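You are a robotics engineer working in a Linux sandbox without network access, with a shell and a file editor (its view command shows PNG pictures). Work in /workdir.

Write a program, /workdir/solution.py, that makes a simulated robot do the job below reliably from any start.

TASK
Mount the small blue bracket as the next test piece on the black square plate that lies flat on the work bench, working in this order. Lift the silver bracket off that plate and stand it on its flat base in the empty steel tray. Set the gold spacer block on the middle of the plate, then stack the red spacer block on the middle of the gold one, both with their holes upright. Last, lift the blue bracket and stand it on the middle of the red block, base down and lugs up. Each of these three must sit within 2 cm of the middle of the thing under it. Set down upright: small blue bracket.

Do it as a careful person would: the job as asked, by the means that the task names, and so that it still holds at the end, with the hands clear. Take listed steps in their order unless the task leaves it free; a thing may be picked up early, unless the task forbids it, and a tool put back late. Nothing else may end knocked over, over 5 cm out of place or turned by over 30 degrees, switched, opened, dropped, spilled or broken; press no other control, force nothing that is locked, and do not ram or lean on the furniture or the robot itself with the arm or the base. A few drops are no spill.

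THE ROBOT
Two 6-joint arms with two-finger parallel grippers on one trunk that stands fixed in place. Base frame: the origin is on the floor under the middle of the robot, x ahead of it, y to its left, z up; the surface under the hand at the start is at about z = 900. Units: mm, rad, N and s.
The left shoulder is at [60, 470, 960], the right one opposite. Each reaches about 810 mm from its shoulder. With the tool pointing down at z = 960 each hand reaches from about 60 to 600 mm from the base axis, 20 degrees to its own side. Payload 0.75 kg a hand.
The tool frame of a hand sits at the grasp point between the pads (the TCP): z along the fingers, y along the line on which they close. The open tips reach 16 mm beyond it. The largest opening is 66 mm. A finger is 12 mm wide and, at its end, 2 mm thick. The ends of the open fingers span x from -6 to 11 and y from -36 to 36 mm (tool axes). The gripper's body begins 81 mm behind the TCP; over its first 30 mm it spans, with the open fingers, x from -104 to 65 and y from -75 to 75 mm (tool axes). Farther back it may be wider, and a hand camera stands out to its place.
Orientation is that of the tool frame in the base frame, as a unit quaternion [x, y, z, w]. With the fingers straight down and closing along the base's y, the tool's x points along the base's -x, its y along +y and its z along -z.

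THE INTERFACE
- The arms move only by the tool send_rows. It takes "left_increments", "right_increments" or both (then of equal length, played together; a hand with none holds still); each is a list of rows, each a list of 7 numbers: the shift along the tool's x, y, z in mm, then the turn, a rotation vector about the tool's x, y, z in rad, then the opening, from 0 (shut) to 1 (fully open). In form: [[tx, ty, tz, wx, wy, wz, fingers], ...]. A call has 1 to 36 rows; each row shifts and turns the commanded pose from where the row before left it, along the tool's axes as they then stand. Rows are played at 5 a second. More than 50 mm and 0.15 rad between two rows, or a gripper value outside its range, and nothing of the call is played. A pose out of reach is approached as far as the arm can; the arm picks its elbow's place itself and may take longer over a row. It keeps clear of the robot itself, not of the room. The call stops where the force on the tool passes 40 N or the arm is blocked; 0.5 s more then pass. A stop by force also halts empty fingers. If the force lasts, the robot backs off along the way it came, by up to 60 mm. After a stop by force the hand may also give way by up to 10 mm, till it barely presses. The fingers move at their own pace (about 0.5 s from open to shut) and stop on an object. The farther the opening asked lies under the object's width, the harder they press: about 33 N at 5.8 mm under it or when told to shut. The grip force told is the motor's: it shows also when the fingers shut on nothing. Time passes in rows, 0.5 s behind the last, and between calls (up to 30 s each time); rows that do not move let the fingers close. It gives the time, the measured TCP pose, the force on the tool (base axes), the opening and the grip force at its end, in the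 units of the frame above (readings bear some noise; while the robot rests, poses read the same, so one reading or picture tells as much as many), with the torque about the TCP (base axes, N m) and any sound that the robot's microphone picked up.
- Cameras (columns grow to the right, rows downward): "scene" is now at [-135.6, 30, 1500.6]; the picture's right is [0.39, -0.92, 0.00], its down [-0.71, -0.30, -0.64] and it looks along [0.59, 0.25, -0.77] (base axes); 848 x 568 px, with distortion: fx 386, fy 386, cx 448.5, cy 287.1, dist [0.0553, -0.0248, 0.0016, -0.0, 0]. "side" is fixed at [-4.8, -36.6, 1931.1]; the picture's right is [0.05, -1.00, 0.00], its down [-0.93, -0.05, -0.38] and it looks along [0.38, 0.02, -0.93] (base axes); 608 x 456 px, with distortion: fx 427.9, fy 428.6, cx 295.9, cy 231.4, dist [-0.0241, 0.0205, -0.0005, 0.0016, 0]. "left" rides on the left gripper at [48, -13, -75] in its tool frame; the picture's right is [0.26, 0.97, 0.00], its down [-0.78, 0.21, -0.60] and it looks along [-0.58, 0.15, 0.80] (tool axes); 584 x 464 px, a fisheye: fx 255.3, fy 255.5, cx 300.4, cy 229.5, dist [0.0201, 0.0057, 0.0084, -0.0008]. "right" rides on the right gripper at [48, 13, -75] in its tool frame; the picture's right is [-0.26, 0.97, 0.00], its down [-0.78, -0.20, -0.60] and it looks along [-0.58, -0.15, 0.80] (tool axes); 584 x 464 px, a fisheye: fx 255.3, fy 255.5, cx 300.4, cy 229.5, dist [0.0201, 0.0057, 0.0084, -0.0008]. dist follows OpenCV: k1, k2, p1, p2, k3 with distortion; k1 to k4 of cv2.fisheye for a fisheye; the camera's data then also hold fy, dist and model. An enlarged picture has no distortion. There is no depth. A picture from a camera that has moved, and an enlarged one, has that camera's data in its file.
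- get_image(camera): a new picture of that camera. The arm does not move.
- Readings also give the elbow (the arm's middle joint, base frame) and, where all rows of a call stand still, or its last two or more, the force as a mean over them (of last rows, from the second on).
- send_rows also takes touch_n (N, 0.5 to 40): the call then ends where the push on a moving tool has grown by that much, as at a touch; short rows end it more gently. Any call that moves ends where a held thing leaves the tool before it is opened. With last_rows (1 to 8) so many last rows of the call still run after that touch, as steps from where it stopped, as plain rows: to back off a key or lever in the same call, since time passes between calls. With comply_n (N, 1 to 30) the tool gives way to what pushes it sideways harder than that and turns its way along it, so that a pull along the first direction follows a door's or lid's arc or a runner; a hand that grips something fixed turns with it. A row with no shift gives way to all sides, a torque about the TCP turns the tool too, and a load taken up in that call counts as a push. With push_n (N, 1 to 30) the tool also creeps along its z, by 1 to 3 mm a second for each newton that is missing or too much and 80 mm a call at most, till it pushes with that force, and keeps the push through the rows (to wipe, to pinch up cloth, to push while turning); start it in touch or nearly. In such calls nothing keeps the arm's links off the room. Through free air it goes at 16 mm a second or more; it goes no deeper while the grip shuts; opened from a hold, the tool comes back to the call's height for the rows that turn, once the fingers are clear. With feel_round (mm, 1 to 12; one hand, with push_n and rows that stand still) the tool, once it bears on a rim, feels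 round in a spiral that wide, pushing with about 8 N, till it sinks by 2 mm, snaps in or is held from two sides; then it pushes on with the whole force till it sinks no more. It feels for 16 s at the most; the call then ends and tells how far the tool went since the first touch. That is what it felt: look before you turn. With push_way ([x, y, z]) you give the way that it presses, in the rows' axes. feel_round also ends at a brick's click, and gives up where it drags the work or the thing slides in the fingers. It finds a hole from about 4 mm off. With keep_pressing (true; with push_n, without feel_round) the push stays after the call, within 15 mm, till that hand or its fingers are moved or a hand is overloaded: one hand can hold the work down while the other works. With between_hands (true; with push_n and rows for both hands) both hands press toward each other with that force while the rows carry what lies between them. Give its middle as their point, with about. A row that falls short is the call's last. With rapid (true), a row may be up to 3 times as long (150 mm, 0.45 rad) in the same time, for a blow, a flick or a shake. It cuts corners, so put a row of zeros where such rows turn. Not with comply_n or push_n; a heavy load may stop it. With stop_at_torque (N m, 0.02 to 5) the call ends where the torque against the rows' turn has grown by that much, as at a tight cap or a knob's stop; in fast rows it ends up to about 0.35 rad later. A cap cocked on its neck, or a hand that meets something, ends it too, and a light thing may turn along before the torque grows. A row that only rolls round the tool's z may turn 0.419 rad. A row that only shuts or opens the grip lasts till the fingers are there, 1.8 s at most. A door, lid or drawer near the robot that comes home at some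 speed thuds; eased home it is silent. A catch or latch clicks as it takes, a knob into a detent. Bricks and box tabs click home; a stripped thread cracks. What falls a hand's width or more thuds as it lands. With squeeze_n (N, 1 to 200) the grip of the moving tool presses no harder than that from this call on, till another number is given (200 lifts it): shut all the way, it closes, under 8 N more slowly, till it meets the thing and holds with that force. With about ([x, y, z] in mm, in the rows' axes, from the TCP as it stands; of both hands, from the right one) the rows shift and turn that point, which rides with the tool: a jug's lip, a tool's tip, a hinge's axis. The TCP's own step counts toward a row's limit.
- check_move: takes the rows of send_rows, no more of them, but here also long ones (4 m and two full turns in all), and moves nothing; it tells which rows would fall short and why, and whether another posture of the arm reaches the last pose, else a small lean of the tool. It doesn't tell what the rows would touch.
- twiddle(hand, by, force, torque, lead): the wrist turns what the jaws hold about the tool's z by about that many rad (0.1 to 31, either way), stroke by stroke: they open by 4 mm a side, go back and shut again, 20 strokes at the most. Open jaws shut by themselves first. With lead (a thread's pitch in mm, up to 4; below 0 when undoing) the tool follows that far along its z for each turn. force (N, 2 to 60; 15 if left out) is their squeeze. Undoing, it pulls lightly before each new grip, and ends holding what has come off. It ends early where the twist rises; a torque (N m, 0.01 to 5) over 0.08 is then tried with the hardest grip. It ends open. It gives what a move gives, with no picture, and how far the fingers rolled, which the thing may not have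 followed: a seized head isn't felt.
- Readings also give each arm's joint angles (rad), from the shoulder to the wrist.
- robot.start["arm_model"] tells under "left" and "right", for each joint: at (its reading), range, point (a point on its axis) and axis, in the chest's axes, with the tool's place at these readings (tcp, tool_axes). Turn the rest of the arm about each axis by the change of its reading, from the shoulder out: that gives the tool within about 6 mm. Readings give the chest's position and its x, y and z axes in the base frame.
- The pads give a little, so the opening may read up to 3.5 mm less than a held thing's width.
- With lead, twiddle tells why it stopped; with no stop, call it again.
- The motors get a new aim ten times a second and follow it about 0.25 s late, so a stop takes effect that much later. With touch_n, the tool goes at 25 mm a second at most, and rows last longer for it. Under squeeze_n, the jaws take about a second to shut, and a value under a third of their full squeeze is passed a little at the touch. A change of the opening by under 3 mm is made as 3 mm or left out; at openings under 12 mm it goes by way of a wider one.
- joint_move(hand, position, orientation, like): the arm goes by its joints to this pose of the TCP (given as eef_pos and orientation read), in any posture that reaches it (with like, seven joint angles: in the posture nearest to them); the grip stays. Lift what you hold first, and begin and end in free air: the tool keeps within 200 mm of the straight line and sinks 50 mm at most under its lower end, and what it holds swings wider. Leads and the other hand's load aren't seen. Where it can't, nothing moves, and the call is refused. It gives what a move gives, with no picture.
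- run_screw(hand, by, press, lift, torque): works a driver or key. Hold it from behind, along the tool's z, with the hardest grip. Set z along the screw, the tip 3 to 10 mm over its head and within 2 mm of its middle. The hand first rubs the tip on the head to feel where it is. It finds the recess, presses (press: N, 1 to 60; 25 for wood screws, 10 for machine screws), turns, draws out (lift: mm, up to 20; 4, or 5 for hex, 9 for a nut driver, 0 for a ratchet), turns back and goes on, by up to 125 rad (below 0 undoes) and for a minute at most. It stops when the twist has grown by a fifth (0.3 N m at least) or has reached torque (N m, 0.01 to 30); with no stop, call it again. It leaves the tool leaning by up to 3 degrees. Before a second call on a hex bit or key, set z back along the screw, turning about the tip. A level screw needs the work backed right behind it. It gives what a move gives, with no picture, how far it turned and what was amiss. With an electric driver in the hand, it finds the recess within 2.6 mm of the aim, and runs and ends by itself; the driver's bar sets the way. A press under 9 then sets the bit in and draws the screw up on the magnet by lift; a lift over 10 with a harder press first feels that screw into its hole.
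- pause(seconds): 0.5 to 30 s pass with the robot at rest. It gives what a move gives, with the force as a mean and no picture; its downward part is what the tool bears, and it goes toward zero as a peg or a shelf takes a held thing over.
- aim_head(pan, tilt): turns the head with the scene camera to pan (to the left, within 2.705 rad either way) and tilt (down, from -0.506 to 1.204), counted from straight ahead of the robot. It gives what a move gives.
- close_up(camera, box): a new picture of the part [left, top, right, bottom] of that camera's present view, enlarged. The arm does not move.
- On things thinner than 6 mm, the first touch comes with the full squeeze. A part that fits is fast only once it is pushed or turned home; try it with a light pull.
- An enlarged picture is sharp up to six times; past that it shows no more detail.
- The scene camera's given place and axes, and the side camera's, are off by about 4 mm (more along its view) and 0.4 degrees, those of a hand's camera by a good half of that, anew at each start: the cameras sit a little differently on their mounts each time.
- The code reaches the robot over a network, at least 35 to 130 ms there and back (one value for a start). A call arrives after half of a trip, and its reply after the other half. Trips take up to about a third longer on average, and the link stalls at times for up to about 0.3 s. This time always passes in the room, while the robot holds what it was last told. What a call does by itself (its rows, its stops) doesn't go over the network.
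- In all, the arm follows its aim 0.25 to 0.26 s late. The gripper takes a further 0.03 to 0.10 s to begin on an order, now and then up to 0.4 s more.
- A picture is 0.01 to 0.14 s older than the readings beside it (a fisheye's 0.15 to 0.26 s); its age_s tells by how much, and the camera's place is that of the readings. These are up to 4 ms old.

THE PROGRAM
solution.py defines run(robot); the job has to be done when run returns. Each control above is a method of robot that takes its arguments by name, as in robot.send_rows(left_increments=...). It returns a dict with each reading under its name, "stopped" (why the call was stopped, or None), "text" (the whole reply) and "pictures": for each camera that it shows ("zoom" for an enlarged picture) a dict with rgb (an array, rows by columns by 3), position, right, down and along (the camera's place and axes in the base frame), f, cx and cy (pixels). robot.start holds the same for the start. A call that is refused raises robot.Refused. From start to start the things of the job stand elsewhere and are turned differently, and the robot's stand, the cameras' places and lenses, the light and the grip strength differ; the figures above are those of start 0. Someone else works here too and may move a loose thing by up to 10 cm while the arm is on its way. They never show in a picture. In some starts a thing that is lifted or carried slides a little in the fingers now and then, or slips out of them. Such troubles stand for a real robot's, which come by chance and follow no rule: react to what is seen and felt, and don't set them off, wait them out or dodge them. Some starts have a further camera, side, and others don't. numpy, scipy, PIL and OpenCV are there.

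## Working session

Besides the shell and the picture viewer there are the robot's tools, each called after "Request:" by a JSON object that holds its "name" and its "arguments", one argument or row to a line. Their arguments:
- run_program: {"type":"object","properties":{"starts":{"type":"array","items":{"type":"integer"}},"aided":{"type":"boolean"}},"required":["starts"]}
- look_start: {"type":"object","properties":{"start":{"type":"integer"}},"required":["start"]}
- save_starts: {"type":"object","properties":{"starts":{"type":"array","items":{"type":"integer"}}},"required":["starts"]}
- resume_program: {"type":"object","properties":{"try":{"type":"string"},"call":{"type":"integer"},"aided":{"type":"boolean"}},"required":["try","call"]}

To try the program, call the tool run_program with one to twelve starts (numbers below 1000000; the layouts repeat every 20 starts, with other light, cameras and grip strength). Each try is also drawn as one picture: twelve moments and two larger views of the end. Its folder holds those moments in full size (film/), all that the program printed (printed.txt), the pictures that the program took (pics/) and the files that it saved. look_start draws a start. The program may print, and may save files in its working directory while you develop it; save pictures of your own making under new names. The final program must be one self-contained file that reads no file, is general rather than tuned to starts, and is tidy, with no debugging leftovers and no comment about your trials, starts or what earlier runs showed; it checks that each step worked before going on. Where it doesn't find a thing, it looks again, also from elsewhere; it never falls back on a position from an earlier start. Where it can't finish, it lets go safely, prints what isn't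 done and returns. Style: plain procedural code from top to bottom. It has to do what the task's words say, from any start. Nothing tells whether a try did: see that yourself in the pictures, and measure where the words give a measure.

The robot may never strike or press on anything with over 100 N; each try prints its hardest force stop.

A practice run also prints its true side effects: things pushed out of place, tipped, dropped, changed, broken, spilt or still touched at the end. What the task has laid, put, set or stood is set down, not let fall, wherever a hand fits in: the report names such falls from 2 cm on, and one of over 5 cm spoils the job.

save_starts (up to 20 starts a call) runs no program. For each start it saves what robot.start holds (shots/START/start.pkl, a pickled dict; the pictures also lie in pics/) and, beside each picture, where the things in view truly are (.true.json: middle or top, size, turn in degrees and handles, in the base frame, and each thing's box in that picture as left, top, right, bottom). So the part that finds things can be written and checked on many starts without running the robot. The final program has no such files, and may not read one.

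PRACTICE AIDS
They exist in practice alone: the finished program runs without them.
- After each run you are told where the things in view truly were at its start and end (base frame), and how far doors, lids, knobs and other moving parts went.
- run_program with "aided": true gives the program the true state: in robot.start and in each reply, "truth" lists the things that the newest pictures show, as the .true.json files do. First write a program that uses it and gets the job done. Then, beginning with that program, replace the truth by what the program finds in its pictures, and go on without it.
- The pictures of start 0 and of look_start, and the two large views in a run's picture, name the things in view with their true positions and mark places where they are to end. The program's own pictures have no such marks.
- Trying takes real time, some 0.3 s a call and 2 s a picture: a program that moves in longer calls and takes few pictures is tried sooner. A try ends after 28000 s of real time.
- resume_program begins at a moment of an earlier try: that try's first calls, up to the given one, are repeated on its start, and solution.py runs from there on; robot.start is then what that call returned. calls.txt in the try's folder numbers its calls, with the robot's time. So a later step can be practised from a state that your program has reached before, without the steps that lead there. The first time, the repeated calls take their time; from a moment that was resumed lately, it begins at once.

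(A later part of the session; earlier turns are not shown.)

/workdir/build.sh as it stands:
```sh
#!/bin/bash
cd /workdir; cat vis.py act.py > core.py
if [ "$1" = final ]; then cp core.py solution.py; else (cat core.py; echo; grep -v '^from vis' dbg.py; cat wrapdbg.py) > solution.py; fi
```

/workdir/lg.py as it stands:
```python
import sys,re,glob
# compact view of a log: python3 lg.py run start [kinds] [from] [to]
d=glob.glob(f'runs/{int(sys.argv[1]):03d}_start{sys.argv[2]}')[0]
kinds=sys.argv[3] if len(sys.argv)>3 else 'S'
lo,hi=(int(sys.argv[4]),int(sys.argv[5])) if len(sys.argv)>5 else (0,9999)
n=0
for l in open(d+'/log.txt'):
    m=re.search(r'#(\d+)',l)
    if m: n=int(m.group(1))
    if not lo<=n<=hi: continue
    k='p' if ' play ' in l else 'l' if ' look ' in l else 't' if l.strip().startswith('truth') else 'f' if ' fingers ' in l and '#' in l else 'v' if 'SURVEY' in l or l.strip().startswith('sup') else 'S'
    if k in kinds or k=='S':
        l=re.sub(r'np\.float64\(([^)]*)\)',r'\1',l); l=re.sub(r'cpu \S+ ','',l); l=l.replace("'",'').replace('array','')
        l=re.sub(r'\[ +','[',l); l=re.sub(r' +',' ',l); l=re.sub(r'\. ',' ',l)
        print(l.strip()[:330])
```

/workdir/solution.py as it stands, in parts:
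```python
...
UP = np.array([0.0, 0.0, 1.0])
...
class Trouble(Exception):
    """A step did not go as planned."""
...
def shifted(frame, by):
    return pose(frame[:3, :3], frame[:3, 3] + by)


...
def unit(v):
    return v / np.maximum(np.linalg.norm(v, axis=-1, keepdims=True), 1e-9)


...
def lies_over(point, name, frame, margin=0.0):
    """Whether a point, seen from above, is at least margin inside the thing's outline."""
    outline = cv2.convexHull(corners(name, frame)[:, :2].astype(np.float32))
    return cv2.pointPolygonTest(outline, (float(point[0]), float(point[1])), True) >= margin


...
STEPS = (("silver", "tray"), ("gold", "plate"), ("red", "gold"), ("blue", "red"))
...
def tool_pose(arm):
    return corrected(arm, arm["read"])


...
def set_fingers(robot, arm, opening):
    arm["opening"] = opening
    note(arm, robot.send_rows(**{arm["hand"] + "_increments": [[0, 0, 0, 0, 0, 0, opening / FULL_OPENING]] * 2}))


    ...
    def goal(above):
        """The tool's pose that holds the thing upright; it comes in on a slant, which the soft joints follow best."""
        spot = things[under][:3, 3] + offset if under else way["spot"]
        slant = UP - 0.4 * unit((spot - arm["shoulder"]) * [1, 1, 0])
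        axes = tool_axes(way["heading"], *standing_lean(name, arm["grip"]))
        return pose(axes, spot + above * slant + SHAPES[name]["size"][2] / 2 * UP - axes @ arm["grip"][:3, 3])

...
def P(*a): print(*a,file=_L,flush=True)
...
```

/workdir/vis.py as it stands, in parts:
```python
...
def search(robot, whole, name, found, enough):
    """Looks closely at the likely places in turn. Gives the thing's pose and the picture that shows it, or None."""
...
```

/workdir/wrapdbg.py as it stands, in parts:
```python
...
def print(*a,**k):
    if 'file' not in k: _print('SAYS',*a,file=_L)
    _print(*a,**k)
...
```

Request:
{"name": "run_program", "arguments": {
  "starts": [4,7],
  "aided": true
}}

```text
start 4: the program ran to its end; ended at 263 s after 248 calls; force stops 0; side effects: none; picture: runs/017_start4/film.png
truly, at the start (base frame, mm): plain bracket middle [470.0, -9.0, 924.0], turned -90.0 degrees; parts tray top [517.0, -209.0, 903.0], turned -24.0 degrees; spacer block middle [339.0, -9.0, 912.0], turned 49.0 degrees; black test plate middle [470.0, -9.0, 902.0], turned -90.0 degrees; spacer block middle [390.0, 189.0, 912.0], turned -158.0 degrees; small blue bracket middle [467.0, 135.0, 919.0], turned 0.0 degrees; steel parts tray middle [517.0, -209.0, 911.0], turned -24.0 degrees; hose offcut middle [565.0, 31.0, 905.0], turned -90.0 degrees; pusher middle [625.0, 213.0, 921.0], slid to 0.0 (shut 0.0, open 112.0)
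truly, at the end (base frame, mm): plain bracket middle [520.0, -207.0, 923.0], turned -151.0 degrees; parts tray top [517.0, -209.0, 903.0], turned -24.0 degrees; spacer block middle [474.0, -7.0, 917.0], turned 49.0 degrees; black test plate middle [471.0, -8.0, 902.0], turned -90.0 degrees; spacer block middle [476.0, -8.0, 942.0], turned -121.0 degrees; small blue bracket middle [479.0, -8.0, 974.0], turned -131.0 degrees; spanner middle [572.0, -419.0, 904.0], turned -93.0 degrees; hex key middle [562.0, -579.0, 902.0], turned -87.0 degrees; steel parts tray middle [517.0, -209.0, 911.0], turned -24.0 degrees
truly, parts that move: pusher slides from 0 (shut) to 112 (open) mm: 0 at the start, 0 to 0 on the way, 0 at the end; clamp jaw slides from 0 (shut) to 58 (open) mm: 0 at the start, 0 to 0 on the way, 0 at the end; lift platen slides from 0 (shut) to 100 (open) mm: 100 at the start, 100 to 100 on the way, 100 at the end; air start button slides from 0 (shut) to 3 (open) mm: -0 at the start, -0 to -0 on the way, -0 at the end; air vent button slides from 0 (shut) to 3 (open) mm: -0 at the start, -0 to -0 on the way, -0 at the end; lift lever turns from -25 (shut) to 25 (open) degrees: 25 at the start, 25 to 25 on the way, 25 at the end
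Setback: the gold block is not where it was seen.
Done: the silver bracket stands in the tray, and the blue one on the stack.

start 7: the program ran to its end; ended at 257 s after 239 calls; force stops 0; side effects: none; picture: runs/017_start7/film.png
truly, at the start (base frame, mm): plain bracket middle [420.0, -146.0, 924.0], turned -90.0 degrees; parts tray top [372.0, -340.0, 903.0], turned -166.0 degrees; spacer block middle [285.0, -182.0, 912.0], turned 93.0 degrees; black test plate middle [420.0, -146.0, 902.0], turned -90.0 degrees; spacer block middle [369.0, 95.0, 912.0], turned -43.0 degrees; small blue bracket middle [438.0, 7.0, 919.0], turned 0.0 degrees; steel parts tray middle [372.0, -340.0, 911.0], turned -166.0 degrees; hose offcut middle [515.0, -106.0, 905.0], turned -90.0 degrees; pusher middle [575.0, 163.0, 921.0], slid to 0.0 (shut 0.0, open 112.0); lift platen middle [685.0, -409.0, 1181.0], slid to 100.0 (shut 0.0, open 100.0)
truly, at the end (base frame, mm): plain bracket middle [368.0, -342.0, 923.0], turned -161.0 degrees; parts tray top [372.0, -340.0, 903.0], turned -166.0 degrees; spacer block middle [421.0, -145.0, 917.0], turned 40.0 degrees; black test plate middle [421.0, -145.0, 902.0], turned -90.0 degrees; spacer block middle [421.0, -145.0, 942.0], turned -39.0 degrees; small blue bracket middle [420.0, -144.0, 974.0], turned -140.0 degrees; steel parts tray middle [372.0, -340.0, 911.0], turned -166.0 degrees; spanner middle [522.0, -556.0, 904.0], turned -93.0 degrees; lift platen middle [685.0, -409.0, 1181.0], slid to 100.0 (shut 0.0, open 100.0); hex key middle [512.0, -716.0, 902.0], turned -87.0 degrees; air start button middle [666.0, -498.0, 938.0], slid to -0.0 (shut 0.0, open 3.0); air vent button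 middle [666.0, -538.0, 938.0], slid to -0.0 (shut 0.0, open 3.0)
truly, parts that move: pusher slides from 0 (shut) to 112 (open) mm: 0 at the start, 0 to 0 on the way, 0 at the end; lift platen slides from 0 (shut) to 100 (open) mm: 100 at the start, 100 to 100 on the way, 100 at the end; air start button slides from 0 (shut) to 3 (open) mm: -0 at the start, -0 to -0 on the way, -0 at the end; air vent button slides from 0 (shut) to 3 (open) mm: -0 at the start, -0 to -0 on the way, -0 at the end; clamp jaw slides from 0 (shut) to 58 (open) mm: 0 at the start, 0 to 0 on the way, 0 at the end
Done: the silver bracket stands in the tray, and the blue one on the stack.
```

```bash
cd /workdir; cat > harness2.py <<'E'

# ======== test harness: lets the carried thing fall near its goal, once for each name in DROPS
_travel=travel
_rng=None
def travel(robot,arm,things,goal,margin):
    global _rng
    name=arm['held']
    if _rng is None: _rng=np.random.default_rng(int(abs(things['plate'][1,3])*7)+SEED)
    under=dict(STEPS).get(name)
    if name in DROPS and lies_over((goal@arm['grip'])[:3,3],under,things[under],-12):
        DROPS.remove(name); here=tool_pose(arm); d=unit((here-goal)[:3,3]*[1,1,0]); off=_rng.uniform(*RANGE)
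        g=shifted(goal,d*off)
        if under=='tray':
            while lies_over((g@arm['grip'])[:3,3],under,things[under],off-30): g=shifted(g,d*3)
            g=shifted(g,15*UP)
        _travel(robot,arm,things,g,margin); P('HARNESS drop',name,off)
        set_fingers(robot,arm,arm['width']+8); robot.pause(seconds=1); set_fingers(robot,arm,0)
        raise Trouble('harness drop')
    return _travel(robot,arm,things,goal,margin)
E
./build.sh; cat harness2.py >> solution.py; echo "DROPS=['silver','red','blue']; RANGE=(14,45); SEED=0" >> solution.py
```

```text
(no output)
```

Request:
{"name": "run_program", "arguments": {
  "starts": [30,31,32,33,34,35],
  "aided": true
}}

```text
start 30: the program ran to its end; ended at 297 s after 309 calls; force stops 0; side effects: block tipped; plate was pushed out of place; picture: runs/018_start30/film.png
truly, at the start (base frame, mm): plain bracket middle [420.0, -120.0, 924.0], turned -90.0 degrees; parts tray top [432.0, -323.0, 903.0], turned 19.0 degrees; spacer block middle [285.0, -182.0, 912.0], turned 88.0 degrees; black test plate middle [420.0, -120.0, 902.0], turned -90.0 degrees; spacer block middle [321.0, 21.0, 912.0], turned 122.0 degrees; small blue bracket middle [408.0, 133.0, 919.0], turned 0.0 degrees; steel parts tray middle [432.0, -323.0, 911.0], turned 19.0 degrees; hose offcut middle [515.0, -80.0, 905.0], turned -90.0 degrees; pusher middle [575.0, 163.0, 921.0], slid to 0.0 (shut 0.0, open 112.0); lift platen middle [685.0, -409.0, 1181.0], slid to 100.0 (shut 0.0, open 100.0); spanner middle [522.0, -530.0, 904.0], turned -93.0 degrees; air start button middle [666.0, -498.0, 938.0], slid to -0.0 (shut 0.0, open 3.0)
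truly, at the end (base frame, mm): plain bracket middle [435.0, -321.0, 923.0], turned -160.0 degrees; parts tray top [432.0, -323.0, 903.0], turned 19.0 degrees; spacer block middle [403.0, -57.0, 917.0], turned 52.0 degrees; black test plate middle [409.0, -54.0, 902.0], turned -89.0 degrees; spacer block middle [404.0, -58.0, 942.0], turned 119.0 degrees; small blue bracket middle [405.0, -61.0, 974.0], turned -40.0 degrees; steel parts tray middle [432.0, -323.0, 911.0], turned 19.0 degrees; spanner middle [522.0, -530.0, 904.0], turned -93.0 degrees; hex key middle [512.0, -690.0, 902.0], turned -87.0 degrees; lift platen middle [685.0, -409.0, 1181.0], slid to 100.0 (shut 0.0, open 100.0); air start button middle [666.0, -498.0, 938.0], slid to -0.0 (shut 0.0, open 3.0); air vent button middle [666.0, -538.0, 938.0], slid to -0.0 (shut 0.0, open 3.0)
truly, parts that move: pusher slides from 0 (shut) to 112 (open) mm: 0 at the start, 0 to 0 on the way, 0 at the end; lift platen slides from 0 (shut) to 100 (open) mm: 100 at the start, 100 to 100 on the way, 100 at the end; air start button slides from 0 (shut) to 3 (open) mm: -0 at the start, -0 to -0 on the way, -0 at the end; air vent button slides from 0 (shut) to 3 (open) mm: -0 at the start, -0 to -0 on the way, -0 at the end; clamp jaw slides from 0 (shut) to 58 (open) mm: 0 at the start, 0 to 0 on the way, 0 at the end; lift speed knob turns from 0 (shut) to 180 (open) degrees: 90 at the start, 90 to 90 on the way, 90 at the end; lift lever turns from -25 (shut) to 25 (open) degrees: 25 at the start, 25 to 25 on the way, 25 at the end
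Setback: harness drop.
Setback: not found: black plate.
Setback: not found: black plate.
Setback: harness drop.
Setback: harness drop.
Done: the silver bracket stands in the tray, and the blue one on the stack.

start 31: the program ran to its end; ended at 203 s after 196 calls; force stops 0; side effects: block tipped; picture: runs/018_start31/film.png
truly, at the start (base frame, mm): plain bracket middle [470.0, -29.0, 924.0], turned -90.0 degrees; parts tray top [407.0, -231.0, 903.0], turned 27.0 degrees; spacer block middle [358.0, 33.0, 912.0], turned 88.0 degrees; black test plate middle [470.0, -29.0, 902.0], turned -90.0 degrees; spacer block middle [415.0, 188.0, 912.0], turned -179.0 degrees; small blue bracket middle [500.0, 176.0, 919.0], turned 0.0 degrees; hex key middle [562.0, -599.0, 902.0], turned -87.0 degrees; pusher middle [625.0, 113.0, 921.0], slid to 0.0 (shut 0.0, open 112.0); spanner middle [572.0, -439.0, 904.0], turned -93.0 degrees; hose offcut middle [565.0, 11.0, 905.0], turned -90.0 degrees; air vent button middle [716.0, -588.0, 938.0], slid to -0.0 (shut 0.0, open 3.0); air start button middle [716.0, -548.0, 938.0], slid to -0.0 (shut 0.0, open 3.0)
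truly, at the end (base frame, mm): plain bracket middle [436.0, -193.0, 923.0], turned -146.0 degrees; parts tray top [407.0, -231.0, 903.0], turned 27.0 degrees; spacer block middle [473.0, -30.0, 917.0], turned 47.0 degrees; black test plate middle [470.0, -29.0, 902.0], turned -90.0 degrees; spacer block middle [475.0, -32.0, 942.0], turned -70.0 degrees; small blue bracket middle [474.0, -34.0, 974.0], turned -50.0 degrees; steel parts tray middle [407.0, -231.0, 911.0], turned 27.0 degrees; spanner middle [572.0, -439.0, 904.0], turned -93.0 degrees; hex key middle [562.0, -599.0, 902.0], turned -87.0 degrees; lift platen middle [735.0, -459.0, 1181.0], slid to 100.0 (shut 0.0, open 100.0)
truly, parts that move: pusher slides from 0 (shut) to 112 (open) mm: 0 at the start, 0 to 0 on the way, 0 at the end; air vent button slides from 0 (shut) to 3 (open) mm: -0 at the start, -0 to -0 on the way, -0 at the end; air start button slides from 0 (shut) to 3 (open) mm: -0 at the start, -0 to -0 on the way, -0 at the end; lift platen slides from 0 (shut) to 100 (open) mm: 100 at the start, 100 to 100 on the way, 100 at the end; clamp jaw slides from 0 (shut) to 58 (open) mm: 0 at the start, 0 to 0 on the way, 0 at the end; lift speed knob turns from 0 (shut) to 180 (open) degrees: 90 at the start, 90 to 90 on the way, 90 at the end; lift lever turns from -25 (shut) to 25 (open) degrees: 25 at the start, 25 to 25 on the way, 25 at the end
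Setback: harness drop.
Setback: harness drop.
Setback: harness drop.
Done: the silver bracket stands in the tray, and the blue one on the stack.

start 32: the program ran to its end; ended at 302 s after 279 calls; force stops 0; side effects: blue part tipped; block tipped; blue part was dropped, not set down; picture: runs/018_start32/film.png
truly, at the start (base frame, mm): plain bracket middle [470.0, 99.0, 924.0], turned -90.0 degrees; parts tray top [428.0, -109.0, 903.0], turned 110.0 degrees; spacer block middle [357.0, 159.0, 912.0], turned 38.0 degrees; black test plate middle [470.0, 99.0, 902.0], turned -90.0 degrees; spacer block middle [392.0, 231.0, 912.0], turned 110.0 degrees; small blue bracket middle [483.0, 192.0, 919.0], turned 0.0 degrees; hex key middle [562.0, -471.0, 902.0], turned -87.0 degrees; hose offcut middle [565.0, 139.0, 905.0], turned -90.0 degrees; spanner middle [572.0, -311.0, 904.0], turned -93.0 degrees; pusher middle [625.0, 163.0, 921.0], slid to 0.0 (shut 0.0, open 112.0); steel parts tray middle [428.0, -109.0, 911.0], turned 110.0 degrees; lift platen middle [735.0, -409.0, 1181.0], slid to 100.0 (shut 0.0, open 100.0)
truly, at the end (base frame, mm): plain bracket middle [430.0, -108.0, 923.0], turned -141.0 degrees; parts tray top [428.0, -109.0, 903.0], turned 110.0 degrees; spacer block middle [473.0, 97.0, 917.0], turned -40.0 degrees; black test plate middle [471.0, 98.0, 902.0], turned -90.0 degrees; spacer block middle [472.0, 98.0, 942.0], turned -60.0 degrees; small blue bracket middle [440.0, 188.0, 918.0], turned 117.0 degrees; hex key middle [562.0, -471.0, 902.0], turned -87.0 degrees; spanner middle [572.0, -311.0, 904.0], turned -93.0 degrees
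truly, parts that move: pusher slides from 0 (shut) to 112 (open) mm: 0 at the start, 0 to 0 on the way, 0 at the end; lift platen slides from 0 (shut) to 100 (open) mm: 100 at the start, 100 to 100 on the way, 100 at the end; clamp jaw slides from 0 (shut) to 58 (open) mm: 0 at the start, 0 to 0 on the way, 0 at the end
Setback: harness drop.
Setback: harness drop.
Setback: harness drop.
Setback: not found: blue bracket.
Setback: not found: blue bracket.
Setback: not found: blue bracket.
Setback: not found: blue bracket.
Setback: not found: blue bracket.
Not done: the blue bracket was not seen standing on the red block.

start 33: the program ran to its end; ended at 421 s after 426 calls; force stops 1, the hardest at 46 N; side effects: bench spanner was pushed out of place; parts tray was pushed out of place; picture: runs/018_start33/film.png
truly, at the start (base frame, mm): plain bracket middle [420.0, -196.0, 924.0], turned -90.0 degrees; parts tray top [438.0, -400.0, 903.0], turned -23.0 degrees; spacer block middle [305.0, -227.0, 912.0], turned 35.0 degrees; black test plate middle [420.0, -196.0, 902.0], turned -90.0 degrees; spacer block middle [399.0, 46.0, 912.0], turned 50.0 degrees; small blue bracket middle [424.0, -21.0, 919.0], turned 0.0 degrees; steel parts tray middle [438.0, -400.0, 911.0], turned -23.0 degrees; hose offcut middle [515.0, -156.0, 905.0], turned -90.0 degrees; lift platen middle [685.0, -459.0, 1181.0], slid to 100.0 (shut 0.0, open 100.0); spanner middle [522.0, -606.0, 904.0], turned -93.0 degrees; pusher middle [575.0, 113.0, 921.0], slid to 0.0 (shut 0.0, open 112.0)
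truly, at the end (base frame, mm): plain bracket middle [453.0, -548.0, 923.0], turned 150.0 degrees; parts tray top [450.0, -547.0, 903.0], turned 16.0 degrees; spacer block middle [424.0, -194.0, 917.0], turned 40.0 degrees; black test plate middle [422.0, -194.0, 902.0], turned -90.0 degrees; spacer block middle [426.0, -198.0, 942.0], turned -62.0 degrees; small blue bracket middle [426.0, -200.0, 974.0], turned -159.0 degrees; steel parts tray middle [450.0, -547.0, 911.0], turned 16.0 degrees; spanner middle [539.0, -660.0, 904.0], turned -112.0 degrees; lift platen middle [685.0, -459.0, 1181.0], slid to 100.0 (shut 0.0, open 100.0); air start button middle [666.0, -548.0, 938.0], slid to -0.0 (shut 0.0, open 3.0); air vent button middle [666.0, -588.0, 938.0], slid to -0.0 (shut 0.0, open 3.0); hose offcut middle [515.0, -156.0, 905.0], turned -90.0 degrees; hex key middle [511.0, -766.0, 902.0], turned -87.0 degrees
truly, parts that move: lift platen slides from 0 (shut) to 100 (open) mm: 100 at the start, 100 to 100 on the way, 100 at the end; pusher slides from 0 (shut) to 112 (open) mm: 0 at the start, 0 to 0 on the way, 0 at the end; air start button slides from 0 (shut) to 3 (open) mm: -0 at the start, -0 to -0 on the way, -0 at the end; air vent button slides from 0 (shut) to 3 (open) mm: -0 at the start, -0 to -0 on the way, -0 at the end; clamp jaw slides from 0 (shut) to 58 (open) mm: 0 at the start, 0 to 0 on the way, 0 at the end
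Setback: harness drop.
Setback: the steel tray is not where it was seen.
Setback: the steel tray is not where it was seen.
Setback: the right arm stopped in row 2 (right hand): the force on the tool passed its limit at 46 N (the readings are from after the stop).
Setback: harness drop.
Setback: harness drop.
Done: the silver bracket stands in the tray, and the blue one on the stack.

start 34: the program ran to its end; ended at 329 s after 314 calls; force stops 1, the hardest at 40 N; side effects: none; picture: runs/018_start34/film.png
truly, at the start (base frame, mm): plain bracket middle [520.0, 26.0, 924.0], turned -90.0 degrees; parts tray top [457.0, -199.0, 903.0], turned 171.0 degrees; spacer block middle [374.0, 32.0, 912.0], turned -68.0 degrees; black test plate middle [520.0, 26.0, 902.0], turned -90.0 degrees; spacer block middle [434.0, 289.0, 912.0], turned -176.0 degrees; small blue bracket middle [539.0, 233.0, 919.0], turned 0.0 degrees; steel parts tray middle [457.0, -199.0, 911.0], turned 171.0 degrees; hose offcut middle [615.0, 66.0, 905.0], turned -90.0 degrees
truly, at the end (base frame, mm): plain bracket middle [458.0, -199.0, 923.0], turned -151.0 degrees; parts tray top [457.0, -199.0, 903.0], turned 171.0 degrees; spacer block middle [521.0, 24.0, 917.0], turned -40.0 degrees; black test plate middle [521.0, 23.0, 902.0], turned -90.0 degrees; spacer block middle [522.0, 22.0, 942.0], turned 120.0 degrees; small blue bracket middle [521.0, 20.0, 974.0], turned 150.0 degrees; steel parts tray middle [457.0, -199.0, 911.0], turned 171.0 degrees; hex key middle [612.0, -544.0, 902.0], turned -87.0 degrees; spanner middle [622.0, -384.0, 904.0], turned -93.0 degrees; pusher middle [675.0, 363.0, 921.0], slid to 0.0 (shut 0.0, open 112.0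)
truly, parts that move: pusher slides from 0 (shut) to 112 (open) mm: 0 at the start, 0 to 0 on the way, 0 at the end; clamp jaw slides from 0 (shut) to 58 (open) mm: 0 at the start, 0 to 0 on the way, 0 at the end; lift platen slides from 0 (shut) to 100 (open) mm: 100 at the start, 100 to 100 on the way, 100 at the end; air start button slides from 0 (shut) to 3 (open) mm: -0 at the start, -0 to -0 on the way, -0 at the end; air vent button slides from 0 (shut) to 3 (open) mm: -0 at the start, -0 to -0 on the way, -0 at the end; lift speed knob turns from 0 (shut) to 180 (open) degrees: 90 at the start, 90 to 90 on the way, 90 at the end; lift lever turns from -25 (shut) to 25 (open) degrees: 25 at the start, 25 to 25 on the way, 25 at the end
Setback: harness drop.
Setback: harness drop.
Setback: the left arm stopped in row 2 (left hand): the force on the tool passed its limit at 40 N (the readings are from after the stop).
Setback: harness drop.
Done: the silver bracket stands in the tray, and the blue one on the stack.

start 35: the program ran to its end; ended at 253 s after 281 calls; force stops 0; side effects: blue part tipped; parts tray was pushed out of place; blue part was dropped, not set down; picture: runs/018_start35/film.png
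truly, at the start (base frame, mm): plain bracket middle [470.0, -17.0, 924.0], turned -90.0 degrees; parts tray top [437.0, -176.0, 903.0], turned 178.0 degrees; spacer block middle [372.0, -74.0, 912.0], turned -6.0 degrees; black test plate middle [470.0, -17.0, 902.0], turned -90.0 degrees; spacer block middle [407.0, 231.0, 912.0], turned -132.0 degrees; small blue bracket middle [463.0, 172.0, 919.0], turned 0.0 degrees; steel parts tray middle [437.0, -176.0, 911.0], turned 178.0 degrees; hose offcut middle [565.0, 23.0, 905.0], turned -90.0 degrees; pusher middle [625.0, 313.0, 921.0], slid to 0.0 (shut 0.0, open 112.0)
truly, at the end (base frame, mm): plain bracket middle [418.0, -271.0, 923.0], turned -151.0 degrees; parts tray top [419.0, -270.0, 903.0], turned -174.0 degrees; spacer block middle [473.0, -17.0, 917.0], turned -42.0 degrees; black test plate middle [471.0, -17.0, 902.0], turned -90.0 degrees; spacer block middle [473.0, -21.0, 942.0], turned -120.0 degrees; small blue bracket middle [365.0, 130.0, 914.0], turned 72.0 degrees; steel parts tray middle [419.0, -270.0, 911.0], turned -174.0 degrees; spanner middle [572.0, -427.0, 904.0], turned -93.0 degrees; hex key middle [562.0, -587.0, 902.0], turned -87.0 degrees; pusher middle [625.0, 313.0, 921.0], slid to 0.0 (shut 0.0, open 112.0)
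truly, parts that move: pusher slides from 0 (shut) to 112 (open) mm: 0 at the start, 0 to 0 on the way, 0 at the end; lift platen slides from 0 (shut) to 100 (open) mm: 100 at the start, 100 to 100 on the way, 100 at the end; air start button slides from 0 (shut) to 3 (open) mm: -0 at the start, -0 to -0 on the way, -0 at the end; air vent button slides from 0 (shut) to 3 (open) mm: -0 at the start, -0 to -0 on the way, -0 at the end; clamp jaw slides from 0 (shut) to 58 (open) mm: 0 at the start, 0 to 0 on the way, 0 at the end; lift speed knob turns from 0 (shut) to 180 (open) degrees: 90 at the start, 90 to 90 on the way, 90 at the end
Setback: harness drop.
Setback: the steel tray is not where it was seen.
Setback: the red block is not where it was seen.
Setback: harness drop.
Setback: harness drop.
Setback: no hand can take the blue bracket to its place.
Setback: no hand can take the blue bracket to its place.
Setback: no hand can take the blue bracket to its place.
Setback: no hand can take the blue bracket to its place.
Setback: no hand can take the blue bracket to its place.
Not done: the blue bracket was not seen standing on the red block.
```

```bash
cd /workdir; python3 lg.py 18 35 Splt 10 75 | cut -c1-260
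```

```text
truth [(plain , [470.0, -17.0, 924.0], -90.0, 0), (spacer, [372.0, -74.0, 912.0], -6.0, 0), (black , [470.0, -17.0, 902.0], -90.0, 0), (spacer, [407.0, 231.0, 912.0], -132.0, 0), (small , [463.0, 172.0, 919.0], 0.0, 0), (steel , [437.0, -176.0, 911.0], 178.0, 
PLAN silver->tray {hand: right, width: 28.0, opening: 54.0, cost: 7.0, under: tray, spot: ([435.2, -165.1, 904 ]), heading: 0.7} pick [471.1 -8.6 933.4 89.8 30 -0 ]
#11 t16 play r n19 goal [470.9 -48.6 1017.6 89.8 30 -0 ] miss [0.8 -1.7 -6.9 -0.6 -0.1 0.5] lead [1.5 1.2 10.1] F [-19.6 -16.6 -7.6] w 54.0 s [0 1]
#12 look silver -> {tr: 0.00/0, pl: 0.94/76, si: 0.74/118} err [3.5 0.8 3.5] [0.1 -0.4 4.4] mount 0.0 {go: 0.76/48, re: 0.77/90, bl: 0.71/178}
#13 t17 play r n1 goal [470.6 -39.5 987 89.8 30 -0 ] miss [-0.5 -0.9 -2.8 0.4 -0.4 0.5] lead [-1.3 -1.1 26.6] F [23.1 17.9 3.7] w 54.0 s [1 0]
#14 look silver -> {tr: 0.00/0, pl: 0.95/72, si: 0.76/122} err [4 1.2 3.5] [0 -0.3 4.3] mount 0.0 {go: 0.74/41, re: 0.76/76, bl: 0.74/176}
#15 t19 play r n1 goal [470.6 -29.3 969.7 89.8 30 -0 ] miss [-0.3 -0.5 0.2 -0.6 -0.4 0.8] lead [-0.2 -0.1 4.7] F [-18.6 -15.6 -3.7] w 54.0 s [0 0]
#16 look silver -> {pl: 0.93/70, si: 0.74/132} err [4.1 0.9 3.8] [-0 -0.2 4.2] mount 0.0 {go: 0.58/30, re: 0.77/67, bl: 0.75/174}
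#17 t20 play r n1 goal [470.6 -17.3 948.9 89.8 30 -0 ] miss [0.9 2.7 6.1 0.3 0.6 -0.8] lead [-0 -0 5.2] F [4.7 3.4 7.1] w 54.0 s [0 0]
#18 t21 play r n1 goal [470.6 -17.3 948.9 89.8 30 -0 ] miss [-1.6 1.4 0.1 0 0.2 -0.2] lead [-0 -0 5.] F [0.9 1.6 5.6] w 54.0 s [0 0]
#19 look silver -> {pl: 0.94/63, si: 0.75/128} err [4.5 0.5 3.8] [-0.1 -0.2 4.1] mount 0.0 {go: 0.36/15, re: 0.76/67, bl: 0.74/162}
#20 t22 play r n1 goal [470.7 -8.3 933.4 89.9 30 -0 ] miss [1.3 -2.8 1 0.1 -0.1 -0 ] lead [2.6 2.3 11.2] F [-17.8 -15.9 -2.1] w 54.0 s [0 1]
#21 t23 play r n1 goal [470.7 -8.3 933.4 89.9 30 -0 ] miss [0.7 0.9 -1.2 0.3 0.1 -0.1] lead [2.6 2.3 11.3] F [-15.3 -14.5 -0.4] w 54.0 s [0 1]
#22 look silver -> {pl: 0.92/53, si: 0.76/118} err [4.6 -0.1 2.8] [-0.2 -0.2 4.1] mount 0.0 {go: 0.24/8, re: 0.71/58, bl: 0.72/154}
truth [(plain , [471.0, -17.0, 924.0], -90.0, 0), (spacer, [372.0, -74.0, 912.0], -6.0, 0), (black , [470.0, -17.0, 902.0], -90.0, 0), (spacer, [407.0, 231.0, 912.0], -132.0, 0), (small , [463.0, 172.0, 919.0], 0.0, 0), (steel , [437.0, -176.0, 911.0], 178.0, 
#24 t26 play r n1 goal [472 -7.2 958.1 90.3 30 -0.2] miss [1.3 1.5 -4.4 -0.3 0 0.1] lead [1.8 1.6 34.8] F [-1.8 -2.1 -10.2] w 27.5 s [1 1]
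#25 t28 play r n8 goal [447 -98.3 971.3 40 30 -0 ] miss [-0.5 -0.6 0.2 -0.1 -0.4 0.4] lead [-0.7 -0.7 22.9] F [15.3 15 -0.4] w 27.5 s [1 0]
HARNESS drop silver 25.248479960560225
truth [(plain , [448.0, -104.0, 940.0], -143.0, 7), (spacer, [372.0, -74.0, 912.0], -6.0, 0), (black , [470.0, -17.0, 902.0], -90.0, 0), (spacer, [407.0, 231.0, 912.0], -132.0, 0), (small , [463.0, 172.0, 919.0], 0.0, 0), (steel , [437.0, -176.0, 911.0], 178.0
truth [(plain , [450.0, -106.0, 941.0], -142.0, 5), (spacer, [372.0, -74.0, 912.0], -6.0, 0), (black , [470.0, -17.0, 902.0], -90.0, 0), (spacer, [407.0, 231.0, 912.0], -132.0, 0), (small , [463.0, 172.0, 919.0], 0.0, 0), (steel , [437.0, -176.0, 911.0], 178.0
SAYS Setback: harness drop.
#29 t35 play r n8 goal [472 -7.2 958.1 90.3 30 -0.2] miss [-2.4 -0.3 2.7 0.1 -0.1 -0.7] lead [2.2 1.9 11.3] F [-21.6 -18.1 0.2] w 27.7 s [0 1]
truth [(plain , [470.0, -8.0, 932.0], -91.0, 4), (spacer, [372.0, -74.0, 912.0], -6.0, 0), (black , [470.0, -17.0, 902.0], -90.0, 0), (spacer, [407.0, 231.0, 912.0], -132.0, 0), (small , [463.0, 172.0, 919.0], 0.0, 0), (steel , [437.0, -176.0, 911.0], 178.0, 0
PLAN silver->tray {hand: right, opening: 50.0, cost: 1.2, under: tray, spot: ([436.2, -164.4, 904 ]), heading: 0.7} pick [470.7 -7.2 931.3 89.9 30 -0 ]
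#37 t39 play r n8 goal [427.9 -171.1 968.1 40 30 -0 ] miss [1.6 1.2 -1 -0.2 -0.4 0.7] lead [-0.5 -0.4 19 ] F [12.8 12.8 -0.2] w 27.7 s [1 0]
#38 look tray -> {tr: 0.01/18} err [4.6 -0.1 2.8] [-0.2 -0.2 4.1] mount -0.2 {go: 0.82/49, si: 0.58/127} grip [6.7 0 24.7] up 31.7 -0.0 bottom 921.8
SAYS Setback: the steel tray is not where it was seen.
#39 t41 play r n1 goal [429.5 -169.8 977 39.8 29.6 0.7] miss [0.8 -0.9 -0.2 0.2 0.5 -0.4] lead [2.4 2 25.3] F [0.2 -0.3 -11.3] w 27.5 s [1 1]
#40 t43 play r n8 goal [472 -7.2 976.7 90.3 30 -0.2] miss [2.6 -2.2 0.2 0 -0.2 -0.2] lead [1.8 1.6 11.3] F [-21 -19.3 -6 ] w 27.7 s [0 1]
truth [(plain , [474.0, -9.0, 948.0], -91.0, 2), (spacer, [372.0, -74.0, 912.0], -6.0, 0), (black , [470.0, -17.0, 902.0], -90.0, 0), (spacer, [407.0, 231.0, 912.0], -132.0, 0), (small , [463.0, 172.0, 919.0], 0.0, 0), (steel , [419.0, -270.0, 911.0], -174.0, 
PLAN silver->None {hand: right, opening: 50.0, cost: 1.6, under: None, spot: ([352., 36., 900.]), heading: 1.0} pick [470.6 -14.2 948.6 89.8 31.7 -0 ]
#49 t47 play r n6 goal [343.2 20.7 975.4 60 31.7 -0 ] miss [-2.3 0.1 -2.1 -0.3 -0.4 0.5] lead [-0.5 -0.9 25.1] F [11.1 19.9 0.2] w 27.7 s [1 0]
#50 look None -> {go: 0.81/47} err [2.5 -1.4 -0.6] [-1.1 1.5 3.5] mount 0.2 {pl: 0.93/61, si: 0.73/130, bl: 0.68/168} grip [6.1 0 29 ] up 29.2 0.2 bottom 922.2
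#51 t49 play r n1 goal [344.1 22.1 965.3 60 29.2 0.2] miss [-1.4 3.6 2.4 0.4 0.8 -0 ] lead [1.8 3.2 10.4] F [-10.8 -16.9 -4.7] w 27.5 s [0 1]
#52 look None -> {go: 0.84/39} err [2.5 -1.6 -0.3] [-1.3 1.4 3.4] mount -0.1 {pl: 0.94/67, si: 0.75/130, bl: 0.65/167} grip [6.2 0 29.2] up 29.7 0.2 bottom 920.3
#53 t50 play r n1 goal [345.7 24.9 956.5 60 29.7 0.2] miss [-1.7 -1 -0.1 0.1 -0.7 -0.2] lead [-0 -0 3.9] F [-1.5 1 5.2] w 27.5 s [0 0]
#54 look None -> {go: 0.77/39} err [2.7 -2 -0.1] [-1.3 1.4 3.4] mount 0.3 {pl: 0.94/54, si: 0.74/128, bl: 0.66/166} grip [6.3 0 29.3] up 29.6 0.3 bottom 908.3
#55 t52 play r n1 goal [347.7 28.1 947.6 60.2 28.9 -0 ] miss [2 -0.5 1.6 -0.4 0.2 0.3] lead [2 3.5 10.4] F [-8.1 -13.5 0 ] w 27.5 s [0 1]
#56 t53 play r n1 goal [349.6 27.6 945.2 59.7 29.2 0.2] miss [0.8 0.9 3.7 -0 0.5 -0 ] lead [0 0 4.2] F [-1.1 -2.5 7.2] w 27.5 s [0 0]
truth [(plain , [355.0, 26.0, 919.0], -121.0, 0), (spacer, [372.0, -74.0, 912.0], -6.0, 0), (black , [470.0, -17.0, 902.0], -90.0, 0), (spacer, [407.0, 231.0, 912.0], -132.0, 0), (small , [463.0, 172.0, 919.0], 0.0, 0), (steel , [419.0, -270.0, 911.0], -174.0,
#59 t57 play r n1 goal [349.6 27.4 982.4 59.7 29.2 0.2] miss [1.4 1 0 -0.1 -0.5 -0.1] lead [0.8 1.4 32.5] F [-0.6 -0.4 -9.7] w 49.6 s [1 1]
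#60 t58 play r n1 goal [349.6 27.4 1060 59.7 29.2 0.2] miss [-0.8 -1 2.1 0.2 0.3 -0.1] lead [-1.6 -2.7 32.3] F [-0.3 -1.4 -8.9] w 49.6 s [1 1]
#61 t63 play r n1 goal [300.1 -470.1 1129.9 0 -0 0 ] miss [2.4 -0.5 -1.4 0.4 -0.4 -0.3] lead [3.2 -0 2.2] F [-10.3 2 -11.9] w 49.6 s [0 1]
truth [(plain , [355.0, 26.0, 919.0], -121.0, 0), (spacer, [372.0, -74.0, 912.0], -6.0, 0), (black , [470.0, -17.0, 902.0], -90.0, 0), (spacer, [407.0, 231.0, 912.0], -132.0, 0), (small , [463.0, 172.0, 919.0], 0.0, 0), (steel , [419.0, -270.0, 911.0], -174.0,
PLAN silver->tray {hand: right, width: 28.0, opening: 54.0, cost: 0.9, under: tray, spot: ([417.9, -259.9, 904 ]), heading: 0.5} pick [355.7 35.9 927.8 58.8 20 -0 ]
#70 t70 play r n20 goal [341.5 12.5 1018 58.8 20 -0 ] miss [0.9 1.4 3.4 -0.7 0.1 -0 ] lead [1.1 2 9.5] F [-9.9 -18.1 -5.1] w 53.5 s [0 1]
#71 look silver -> {go: 0.85/78, si: 0.70/138} err [2.1 -0.7 0.8] [-0.4 1.4 4.1] mount 0.3 {pl: 0.87/71, re: 0.81/65, bl: 0.66/175}
#72 t72 play r n1 goal [344.6 17.8 986.1 59 20 0 ] miss [0.1 -1.8 0.8 0.3 0.2 -0 ] lead [-0.2 -0.3 3.6] F [1.4 4.3 7 ] w 53.5 s [0 0]
#73 look silver -> {go: 0.84/77, si: 0.70/128} err [2.2 -1.1 0.9] [-0.4 1.5 4 ] mount 0.3 {pl: 0.88/54, re: 0.81/63, bl: 0.68/172}
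#74 t73 play r n1 goal [348.1 23.7 967.3 59 20 0 ] miss [-0.1 -2.9 -7 0.3 -1.3 -0.2] lead [-0.1 -0.1 3.8] F [-10.9 -18.4 -3.4] w 53.5 s [0 0]
#75 look silver -> {go: 0.79/58, si: 0.70/126} err [2 -1.4 1.2] [-0.3 1.5 3.9] mount 0.3 {pl: 0.82/42, re: 0.80/62, bl: 0.69/168}
```

```bash
cd /workdir; python3 - <<'E'
import glob,re,numpy as np
for d in sorted(glob.glob('runs/0*')):
    if d[5:8] in('018',): continue
    try: L=open(d+'/log.txt').read().split('\n')
    except: continue
    out=[];seq=[];pl=None
    for l in L+['PLAN']:
        if l.startswith(('PLAN','HARNESS')):
            if seq:
                s=np.array(seq); 
                if np.ptp(s[:,1])>2.5 or s[:,1].max()>13.5 or np.ptp(s[:,0])>2.5 or np.ptp(s[:,2])>4: out.append((pl,[tuple(map(float,np.round(x))) for x in s]))
            seq=[]; pl=l[5:18]
        m=re.search(r'grip \[\s*(\S+)\s+\S+\s+([^\s\]]+)\s*\] up (\S+)',l)
        if m: seq.append([float(x) for x in m.groups()])
    for o in out: print(d[5:],o[0],re.sub(r'\.0','',str(o[1])))
E
python3 lg.py 18 30 Slt 22 60 | cut -c1-230
```

```text
007_start6 silver->tray  [(7, 17, 10), (7, 17, 10), (7, 17, 10)]
007_start6 red->gold cpu [(7, 14, 15), (7, 15, 16), (6, 15, 15)]
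007_start6 gold->plate c [(13, 14, 136), (17, 16, 153)]
010_start14 silver->tray  [(15, 22, 37), (15, 22, 38), (15, 22, 38)]
012_start22 gold->plate c [(3, 13, 20), (3, 14, 20), (4, 14, 20)]
012_start24 gold->plate c [(8, 16, 23), (9, 16, 24), (8, 16, 24)]
012_start27 gold->plate c [(4, 15, 10), (4, 14, 10), (4, 14, 10)]
013_start3 SS lay blue 4 [(5, 15, 50)]
013_start3 blue->None cp [(1, 23, -36), (2, 23, -36), (2, 23, -35)]
013_start6 SS lay red 24 [(3, 17, -34)]
013_start6 SS lay blue 4 [(4, 17, 50)]
HARNESS drop silver 40.16636383187952
truth [(plain , [423.0, -269.0, 940.0], -160.0, 5), (spacer, [285.0, -182.0, 912.0], 88.0, 0), (black , [421.0, -120.0, 902.0], -90.0, 0), (spacer, [321.0, 21.0, 912.0], 122.0, 0), (small , [408.0, 133.0, 919.0], 0.0, 0), (steel ,
truth [(plain , [422.0, -267.0, 941.0], -160.0, 0), (spacer, [285.0, -182.0, 912.0], 88.0, 0), (black , [421.0, -120.0, 902.0], -90.0, 0), (spacer, [321.0, 21.0, 912.0], 122.0, 0), (small , [408.0, 133.0, 919.0], 0.0, 0), (steel ,
SAYS Setback: harness drop.
truth [(plain , [424.0, -125.0, 925.0], -91.0, 7), (spacer, [285.0, -182.0, 912.0], 88.0, 0), (black , [410.0, -52.0, 902.0], -90.0, 0), (spacer, [321.0, 21.0, 912.0], 122.0, 0), (small , [408.0, 133.0, 919.0], 0.0, 0), (steel , [
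PLAN silver->tray {hand: right, opening: 50.0, cost: 0.0, under: tray, spot: ([429.6, -317.4, 904 ]), heading: 0.3} pick [417.9 -113.5 932.1 89.7 14.8 -0 ]
#40 look tray -> {tr: 0.95/21} err [-5.7 8 3.8] [2.8 -1 0.4] mount 3.6 {pl: 0.26/35, si: 0.61/134} grip [8.3 0 27.1] up 15.5 -0.1 bottom 913.5
#42 look tray -> {tr: 0.88/21} err [-5.7 6.6 3.9] [3 -1.1 0.5] mount 3.8 {pl: 0.26/39, si: 0.73/131} grip [7.9 0 31.1] up 12.1 -0.0 bottom 917.2
#44 look tray -> {tr: 0.89/22} err [-5.7 6.8 3.8] [3.3 -1.2 0.4] mount 3.9 {pl: 0.23/33, si: 0.75/129} grip [8.1 0 31.4] up 12.6 -0.1 bottom 909.7
truth [(plain , [435.0, -321.0, 923.0], -160.0, 0), (spacer, [285.0, -182.0, 912.0], 88.0, 0), (black , [410.0, -52.0, 902.0], -90.0, 0), (spacer, [321.0, 21.0, 912.0], 122.0, 0), (small , [408.0, 133.0, 919.0], 0.0, 0), (steel , 
```

```bash
cd /workdir; python3 - <<'E'
import glob,re,numpy as np,ast
N={'plain ':'silver','black ':'plate','small ':'blue','steel ':'tray'}
for d in sorted(glob.glob('runs/0*')):
    try: L=open(d+'/log.txt').read().split('\n')
    except: continue
    pl=None
    for i,l in enumerate(L):
        if l.startswith('PLAN'): pl=l; 
        if l.startswith('SAYS') and ('left the' in l):
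            pick=np.array(re.findall(r'-?\d+\.?\d*',pl.split('pick')[1]),float)[:3]; spot=np.array(re.findall(r'-?\d+\.?\d*',pl.split("'spot'")[1].split(']')[0]),float)
            t=next((ast.literal_eval(x.strip()[6:]) for x in L[i:] if x.strip().startswith('truth')),[])
            name=pl[5:].split('->')[0]; c=[x for x in t if N.get(x[0])==name or x[0]=='spacer' and name in('gold','red')]
            def off(x):
                u=(spot-pick)[:2]; v=np.array(x[1][:2])-pick[:2]; s=np.clip(v@u/(u@u),0,1); return np.linalg.norm(v-s*u)+(1000 if x[1][2]==917 and name=='red' else 0)
            x=min(c,key=off) if c else None
            print(d[5:],pl[5:].split()[0],re.search(r'row \d+|has left',l).group(0),'dist %.0f'%np.linalg.norm((spot-pick)[:2]),x and 'fell at %.0f z %.0f tilt %d'%(np.linalg.norm(np.array(x[1][:2])-pick[:2]),x[1][2],x[3]))
E
```

```text
008_start6 blue->red row 5 dist 166 fell at 52 z 919 tilt 0
010_start15 silver->tray row 3 dist 161 fell at 6 z 924 tilt 0
010_start15 silver->tray row 3 dist 162 fell at 21 z 924 tilt 0
010_start15 blue->red row 8 dist 189 fell at 60 z 919 tilt 0
011_start16 red->gold row 4 dist 148 fell at 4 z 912 tilt 0
012_start22 gold->plate row 4 dist 137 fell at 12 z 912 tilt 0
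012_start26 blue->red row 1 dist 164 fell at 3 z 919 tilt 0
012_start27 silver->tray row 3 dist 201 fell at 3 z 924 tilt 0
012_start27 blue->red row 1 dist 159 fell at 10 z 919 tilt 0
012_start27 blue->red row 8 dist 159 fell at 87 z 919 tilt 0
012_start28 gold->plate row 4 dist 127 fell at 3 z 912 tilt 0
013_start6 gold->plate row 4 dist 121 fell at 6 z 912 tilt 0
013_start6 blue->None row 26 dist 93 fell at 98 z 919 tilt 0
016_start9 blue->None row 11 dist 76 fell at 65 z 919 tilt 0
016_start9 blue->red row 4 dist 104 fell at 1 z 919 tilt 0
```

```bash
cd /workdir; python3 lg.py 18 34 Sp | grep -B4 -A2 '!!' | cut -c1-250; for s in 32 35 30 31; do echo == $s; python3 lg.py 18 $s Stv | grep -A4 'HARNESS drop \(blue\|red\)' | grep -E 'HARNESS|truth' | sed 's/(plain[^)]*)//; s/(steel.*//' | cut -c1-250; done
```

```text
#181 t196 play l n1 goal [373.6 249.9 939.6 -60 -43.1 -0 ] miss [-0.3 -1.1 0.1 -0.3 -0.6 -0.2] lead [-0.3 0.3 12.9] F [15.8 -15.5 -2.4] w 39.2 s [1 0]
#183 t197 play l n1 goal [376.5 248.1 930.9 -60 -41.8 -0.1] miss [-0.5 -0.7 6.4 0.6 -0.1 0.4] lead [-0.2 0.2 13.1] F [9.6 -12.5 3.2] w 39.2 s [1 0]
#184 t198 play l n1 goal [376.5 248.1 930.9 -60 -41.8 -0.1] miss [0.3 -1.3 4.8 0.6 0.4 0.6] lead [-0.9 0.9 -1.3] F [2.1 -7.2 19.7] w 39.2 s [0 0]
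#185 t199 play l n1 goal [376.5 248.1 930.9 -60 -41.8 -0.1] miss [0.3 -1.2 4.8 0.5 0.5 0.4] lead [-0.9 0.9 -1.3] F [2.1 -6 25.9] w 39.2 s [0 0]
!! stopped in row 2 (left hand): the force on the tool passed its limit at 40 N (the readings are from after the stop); the commanded pose is now the measured one [stopped in row 2 (left hand): the force on the tool passed its limit at 40 N (the read
SAYS Setback: the left arm stopped in row 2 (left hand): the force on the tool passed its limit at 40 N (the readings are from after the stop).
#188 t202 play l n1 goal [377 246.3 952.8 -59.9 -41.1 0.1] miss [0.9 -1.3 5.1 0.7 0.7 0.5] lead [1.8 -1.7 15.9] F [0.2 1.6 -8.5] w 39.2 s [1 1]
--
#203 t219 play l n1 goal [379.4 346.9 925.4 -20 -40.9 -0.2] miss [-1.5 0.7 4.2 0.2 -0.7 0.2] lead [-1.4 0.6 -1.9] F [-8.3 5.7 20.6] w 39.2 s [0 0]
#205 t220 play l n1 goal [382.8 345.6 916.2 -19.8 -41.6 0.1] miss [5.4 -3.9 10.5 0.1 1.6 0.1] lead [2.5 -1.1 -2.2] F [-20.7 10.5 25.3] w 39.5 s [0 1]
#206 t221 play l n1 goal [388.1 341.7 922.7 -19.7 -40 0.2] miss [0.7 0 2.4 -0 -0.1 -0 ] lead [2.5 -1.1 0.5] F [-20.3 11.2 25.3] w 39.5 s [0 1]
#209 t225 play l n1 goal [387.3 333.3 959.7 -20.5 -40 -1 ] miss [1.3 -0.7 -3.7 -0.4 0.1 -0.1] lead [2.5 -1.2 14.2] F [-1.7 0.2 -8.2] w 66.0 s [1 1]
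!! None [left hand out of reach, approached as far as the arm can: row 4 (row 4: joint 5 at its end (1 is at the shoulder); short by 28.0 mm and 0.0 rad)]
#210 t226 play l n1 goal [387.3 333.3 1060 -20.5 -40 -1 ] miss [-0.4 0.1 -29.7 -0.4 0.4 -0.6] lead [-0.4 0.2 35.9] F [-0.7 0 -9 ] w 66.0 s [1 1]
#211 t229 play l n1 goal [299.9 470 1129.8 0 -0 0 ] miss [-1.6 -0.1 -17.7 -0.2 0 -0.2] lead [-4.7 0.5 16 ] F [11.1 -2.5 8.5] w 66.0 s [1 0]
== 32
HARNESS drop red 20.83101250439656
truth [, (spacer, [472.0, 98.0, 917.0], -40.0, 0), (black , [470.0, 99.0, 902.0], -90.0, 0), (spacer, [409.0, 163.0, 912.0], -41.0, 180), (small , [483.0, 192.0, 919.0], 0.0, 0), 
truth [, (spacer, [472.0, 98.0, 917.0], -40.0, 0), (black , [470.0, 99.0, 902.0], -90.0, 0), (spacer, [409.0, 163.0, 912.0], -41.0, 180), (small , [483.0, 192.0, 919.0], 0.0, 0), 
HARNESS drop blue 24.678890911699046
truth [, (spacer, [473.0, 97.0, 917.0], -40.0, 0), (black , [471.0, 98.0, 902.0], -90.0, 0), (spacer, [472.0, 98.0, 942.0], -60.0, 180), (small , [440.0, 188.0, 918.0], 117.0, 135), 
truth [, (spacer, [473.0, 97.0, 917.0], -40.0, 0), (black , [471.0, 98.0, 902.0], -90.0, 0), (spacer, [472.0, 98.0, 942.0], -60.0, 180), (small , [440.0, 188.0, 918.0], 117.0, 135), 
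== 35
HARNESS drop red 32.3897350652617
truth [, (spacer, [472.0, -16.0, 917.0], -41.0, 0), (black , [471.0, -17.0, 902.0], -90.0, 0), (spacer, [440.0, 22.0, 917.0], -164.0, 0), (small , [463.0, 172.0, 919.0], 0.0, 0), 
truth [, (spacer, [472.0, -16.0, 917.0], -41.0, 0), (black , [471.0, -17.0, 902.0], -90.0, 0), (spacer, [440.0, 22.0, 917.0], -164.0, 0), (small , [463.0, 172.0, 919.0], 0.0, 0), 
HARNESS drop blue 26.150456570889798
truth [, (spacer, [473.0, -17.0, 917.0], -42.0, 0), (black , [471.0, -17.0, 902.0], -90.0, 0), (spacer, [473.0, -21.0, 942.0], -120.0, 0), (small , [364.0, 130.0, 914.0], 72.0, 90), 
truth [, (spacer, [473.0, -17.0, 917.0], -42.0, 0), (black , [471.0, -17.0, 902.0], -90.0, 0), (spacer, [473.0, -21.0, 942.0], -120.0, 0), (small , [365.0, 130.0, 914.0], 72.0, 90), 
== 30
HARNESS drop red 35.47034727942421
truth [, (spacer, [411.0, -50.0, 917.0], 50.0, 0), (black , [410.0, -52.0, 902.0], -90.0, 0), (spacer, [338.0, -27.0, 920.0], 26.0, 90), (small , [408.0, 133.0, 919.0], 0.0, 0), 
truth [, (spacer, [411.0, -50.0, 917.0], 50.0, 0), (black , [410.0, -52.0, 902.0], -90.0, 0), (spacer, [338.0, -27.0, 920.0], 26.0, 90), (small , [408.0, 133.0, 919.0], 0.0, 0), 
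HARNESS drop blue 44.156697009987
truth [, (spacer, [402.0, -57.0, 917.0], 51.0, 0), (black , [409.0, -53.0, 902.0], -89.0, 0), (spacer, [404.0, -57.0, 942.0], 119.0, 180), (small , [468.0, -18.0, 923.0], -47.0, 20), 
truth [, (spacer, [402.0, -57.0, 917.0], 51.0, 0), (black , [409.0, -53.0, 902.0], -89.0, 0), (spacer, [404.0, -57.0, 942.0], 119.0, 180), (small , [469.0, -17.0, 921.0], -49.0, 12), 
== 31
HARNESS drop red 14.845970075657378
truth [, (spacer, [474.0, -30.0, 917.0], 47.0, 0), (black , [470.0, -29.0, 902.0], -90.0, 0), (spacer, [447.0, 46.0, 912.0], -86.0, 180), (small , [500.0, 176.0, 919.0], 0.0, 0), 
truth [, (spacer, [474.0, -30.0, 917.0], 47.0, 0), (black , [470.0, -29.0, 902.0], -90.0, 0), (spacer, [447.0, 46.0, 912.0], -86.0, 180), (small , [500.0, 176.0, 919.0], 0.0, 0), 
HARNESS drop blue 31.606441493546285
truth [, (spacer, [473.0, -30.0, 917.0], 47.0, 0), (black , [470.0, -29.0, 902.0], -90.0, 0), (spacer, [475.0, -32.0, 942.0], -70.0, 180), (small , [544.0, 12.0, 919.0], -50.0, 0), 
truth [, (spacer, [473.0, -30.0, 917.0], 47.0, 0), (black , [470.0, -29.0, 902.0], -90.0, 0), (spacer, [475.0, -32.0, 942.0], -70.0, 180), (small , [544.0, 12.0, 919.0], -50.0, 0), 
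```

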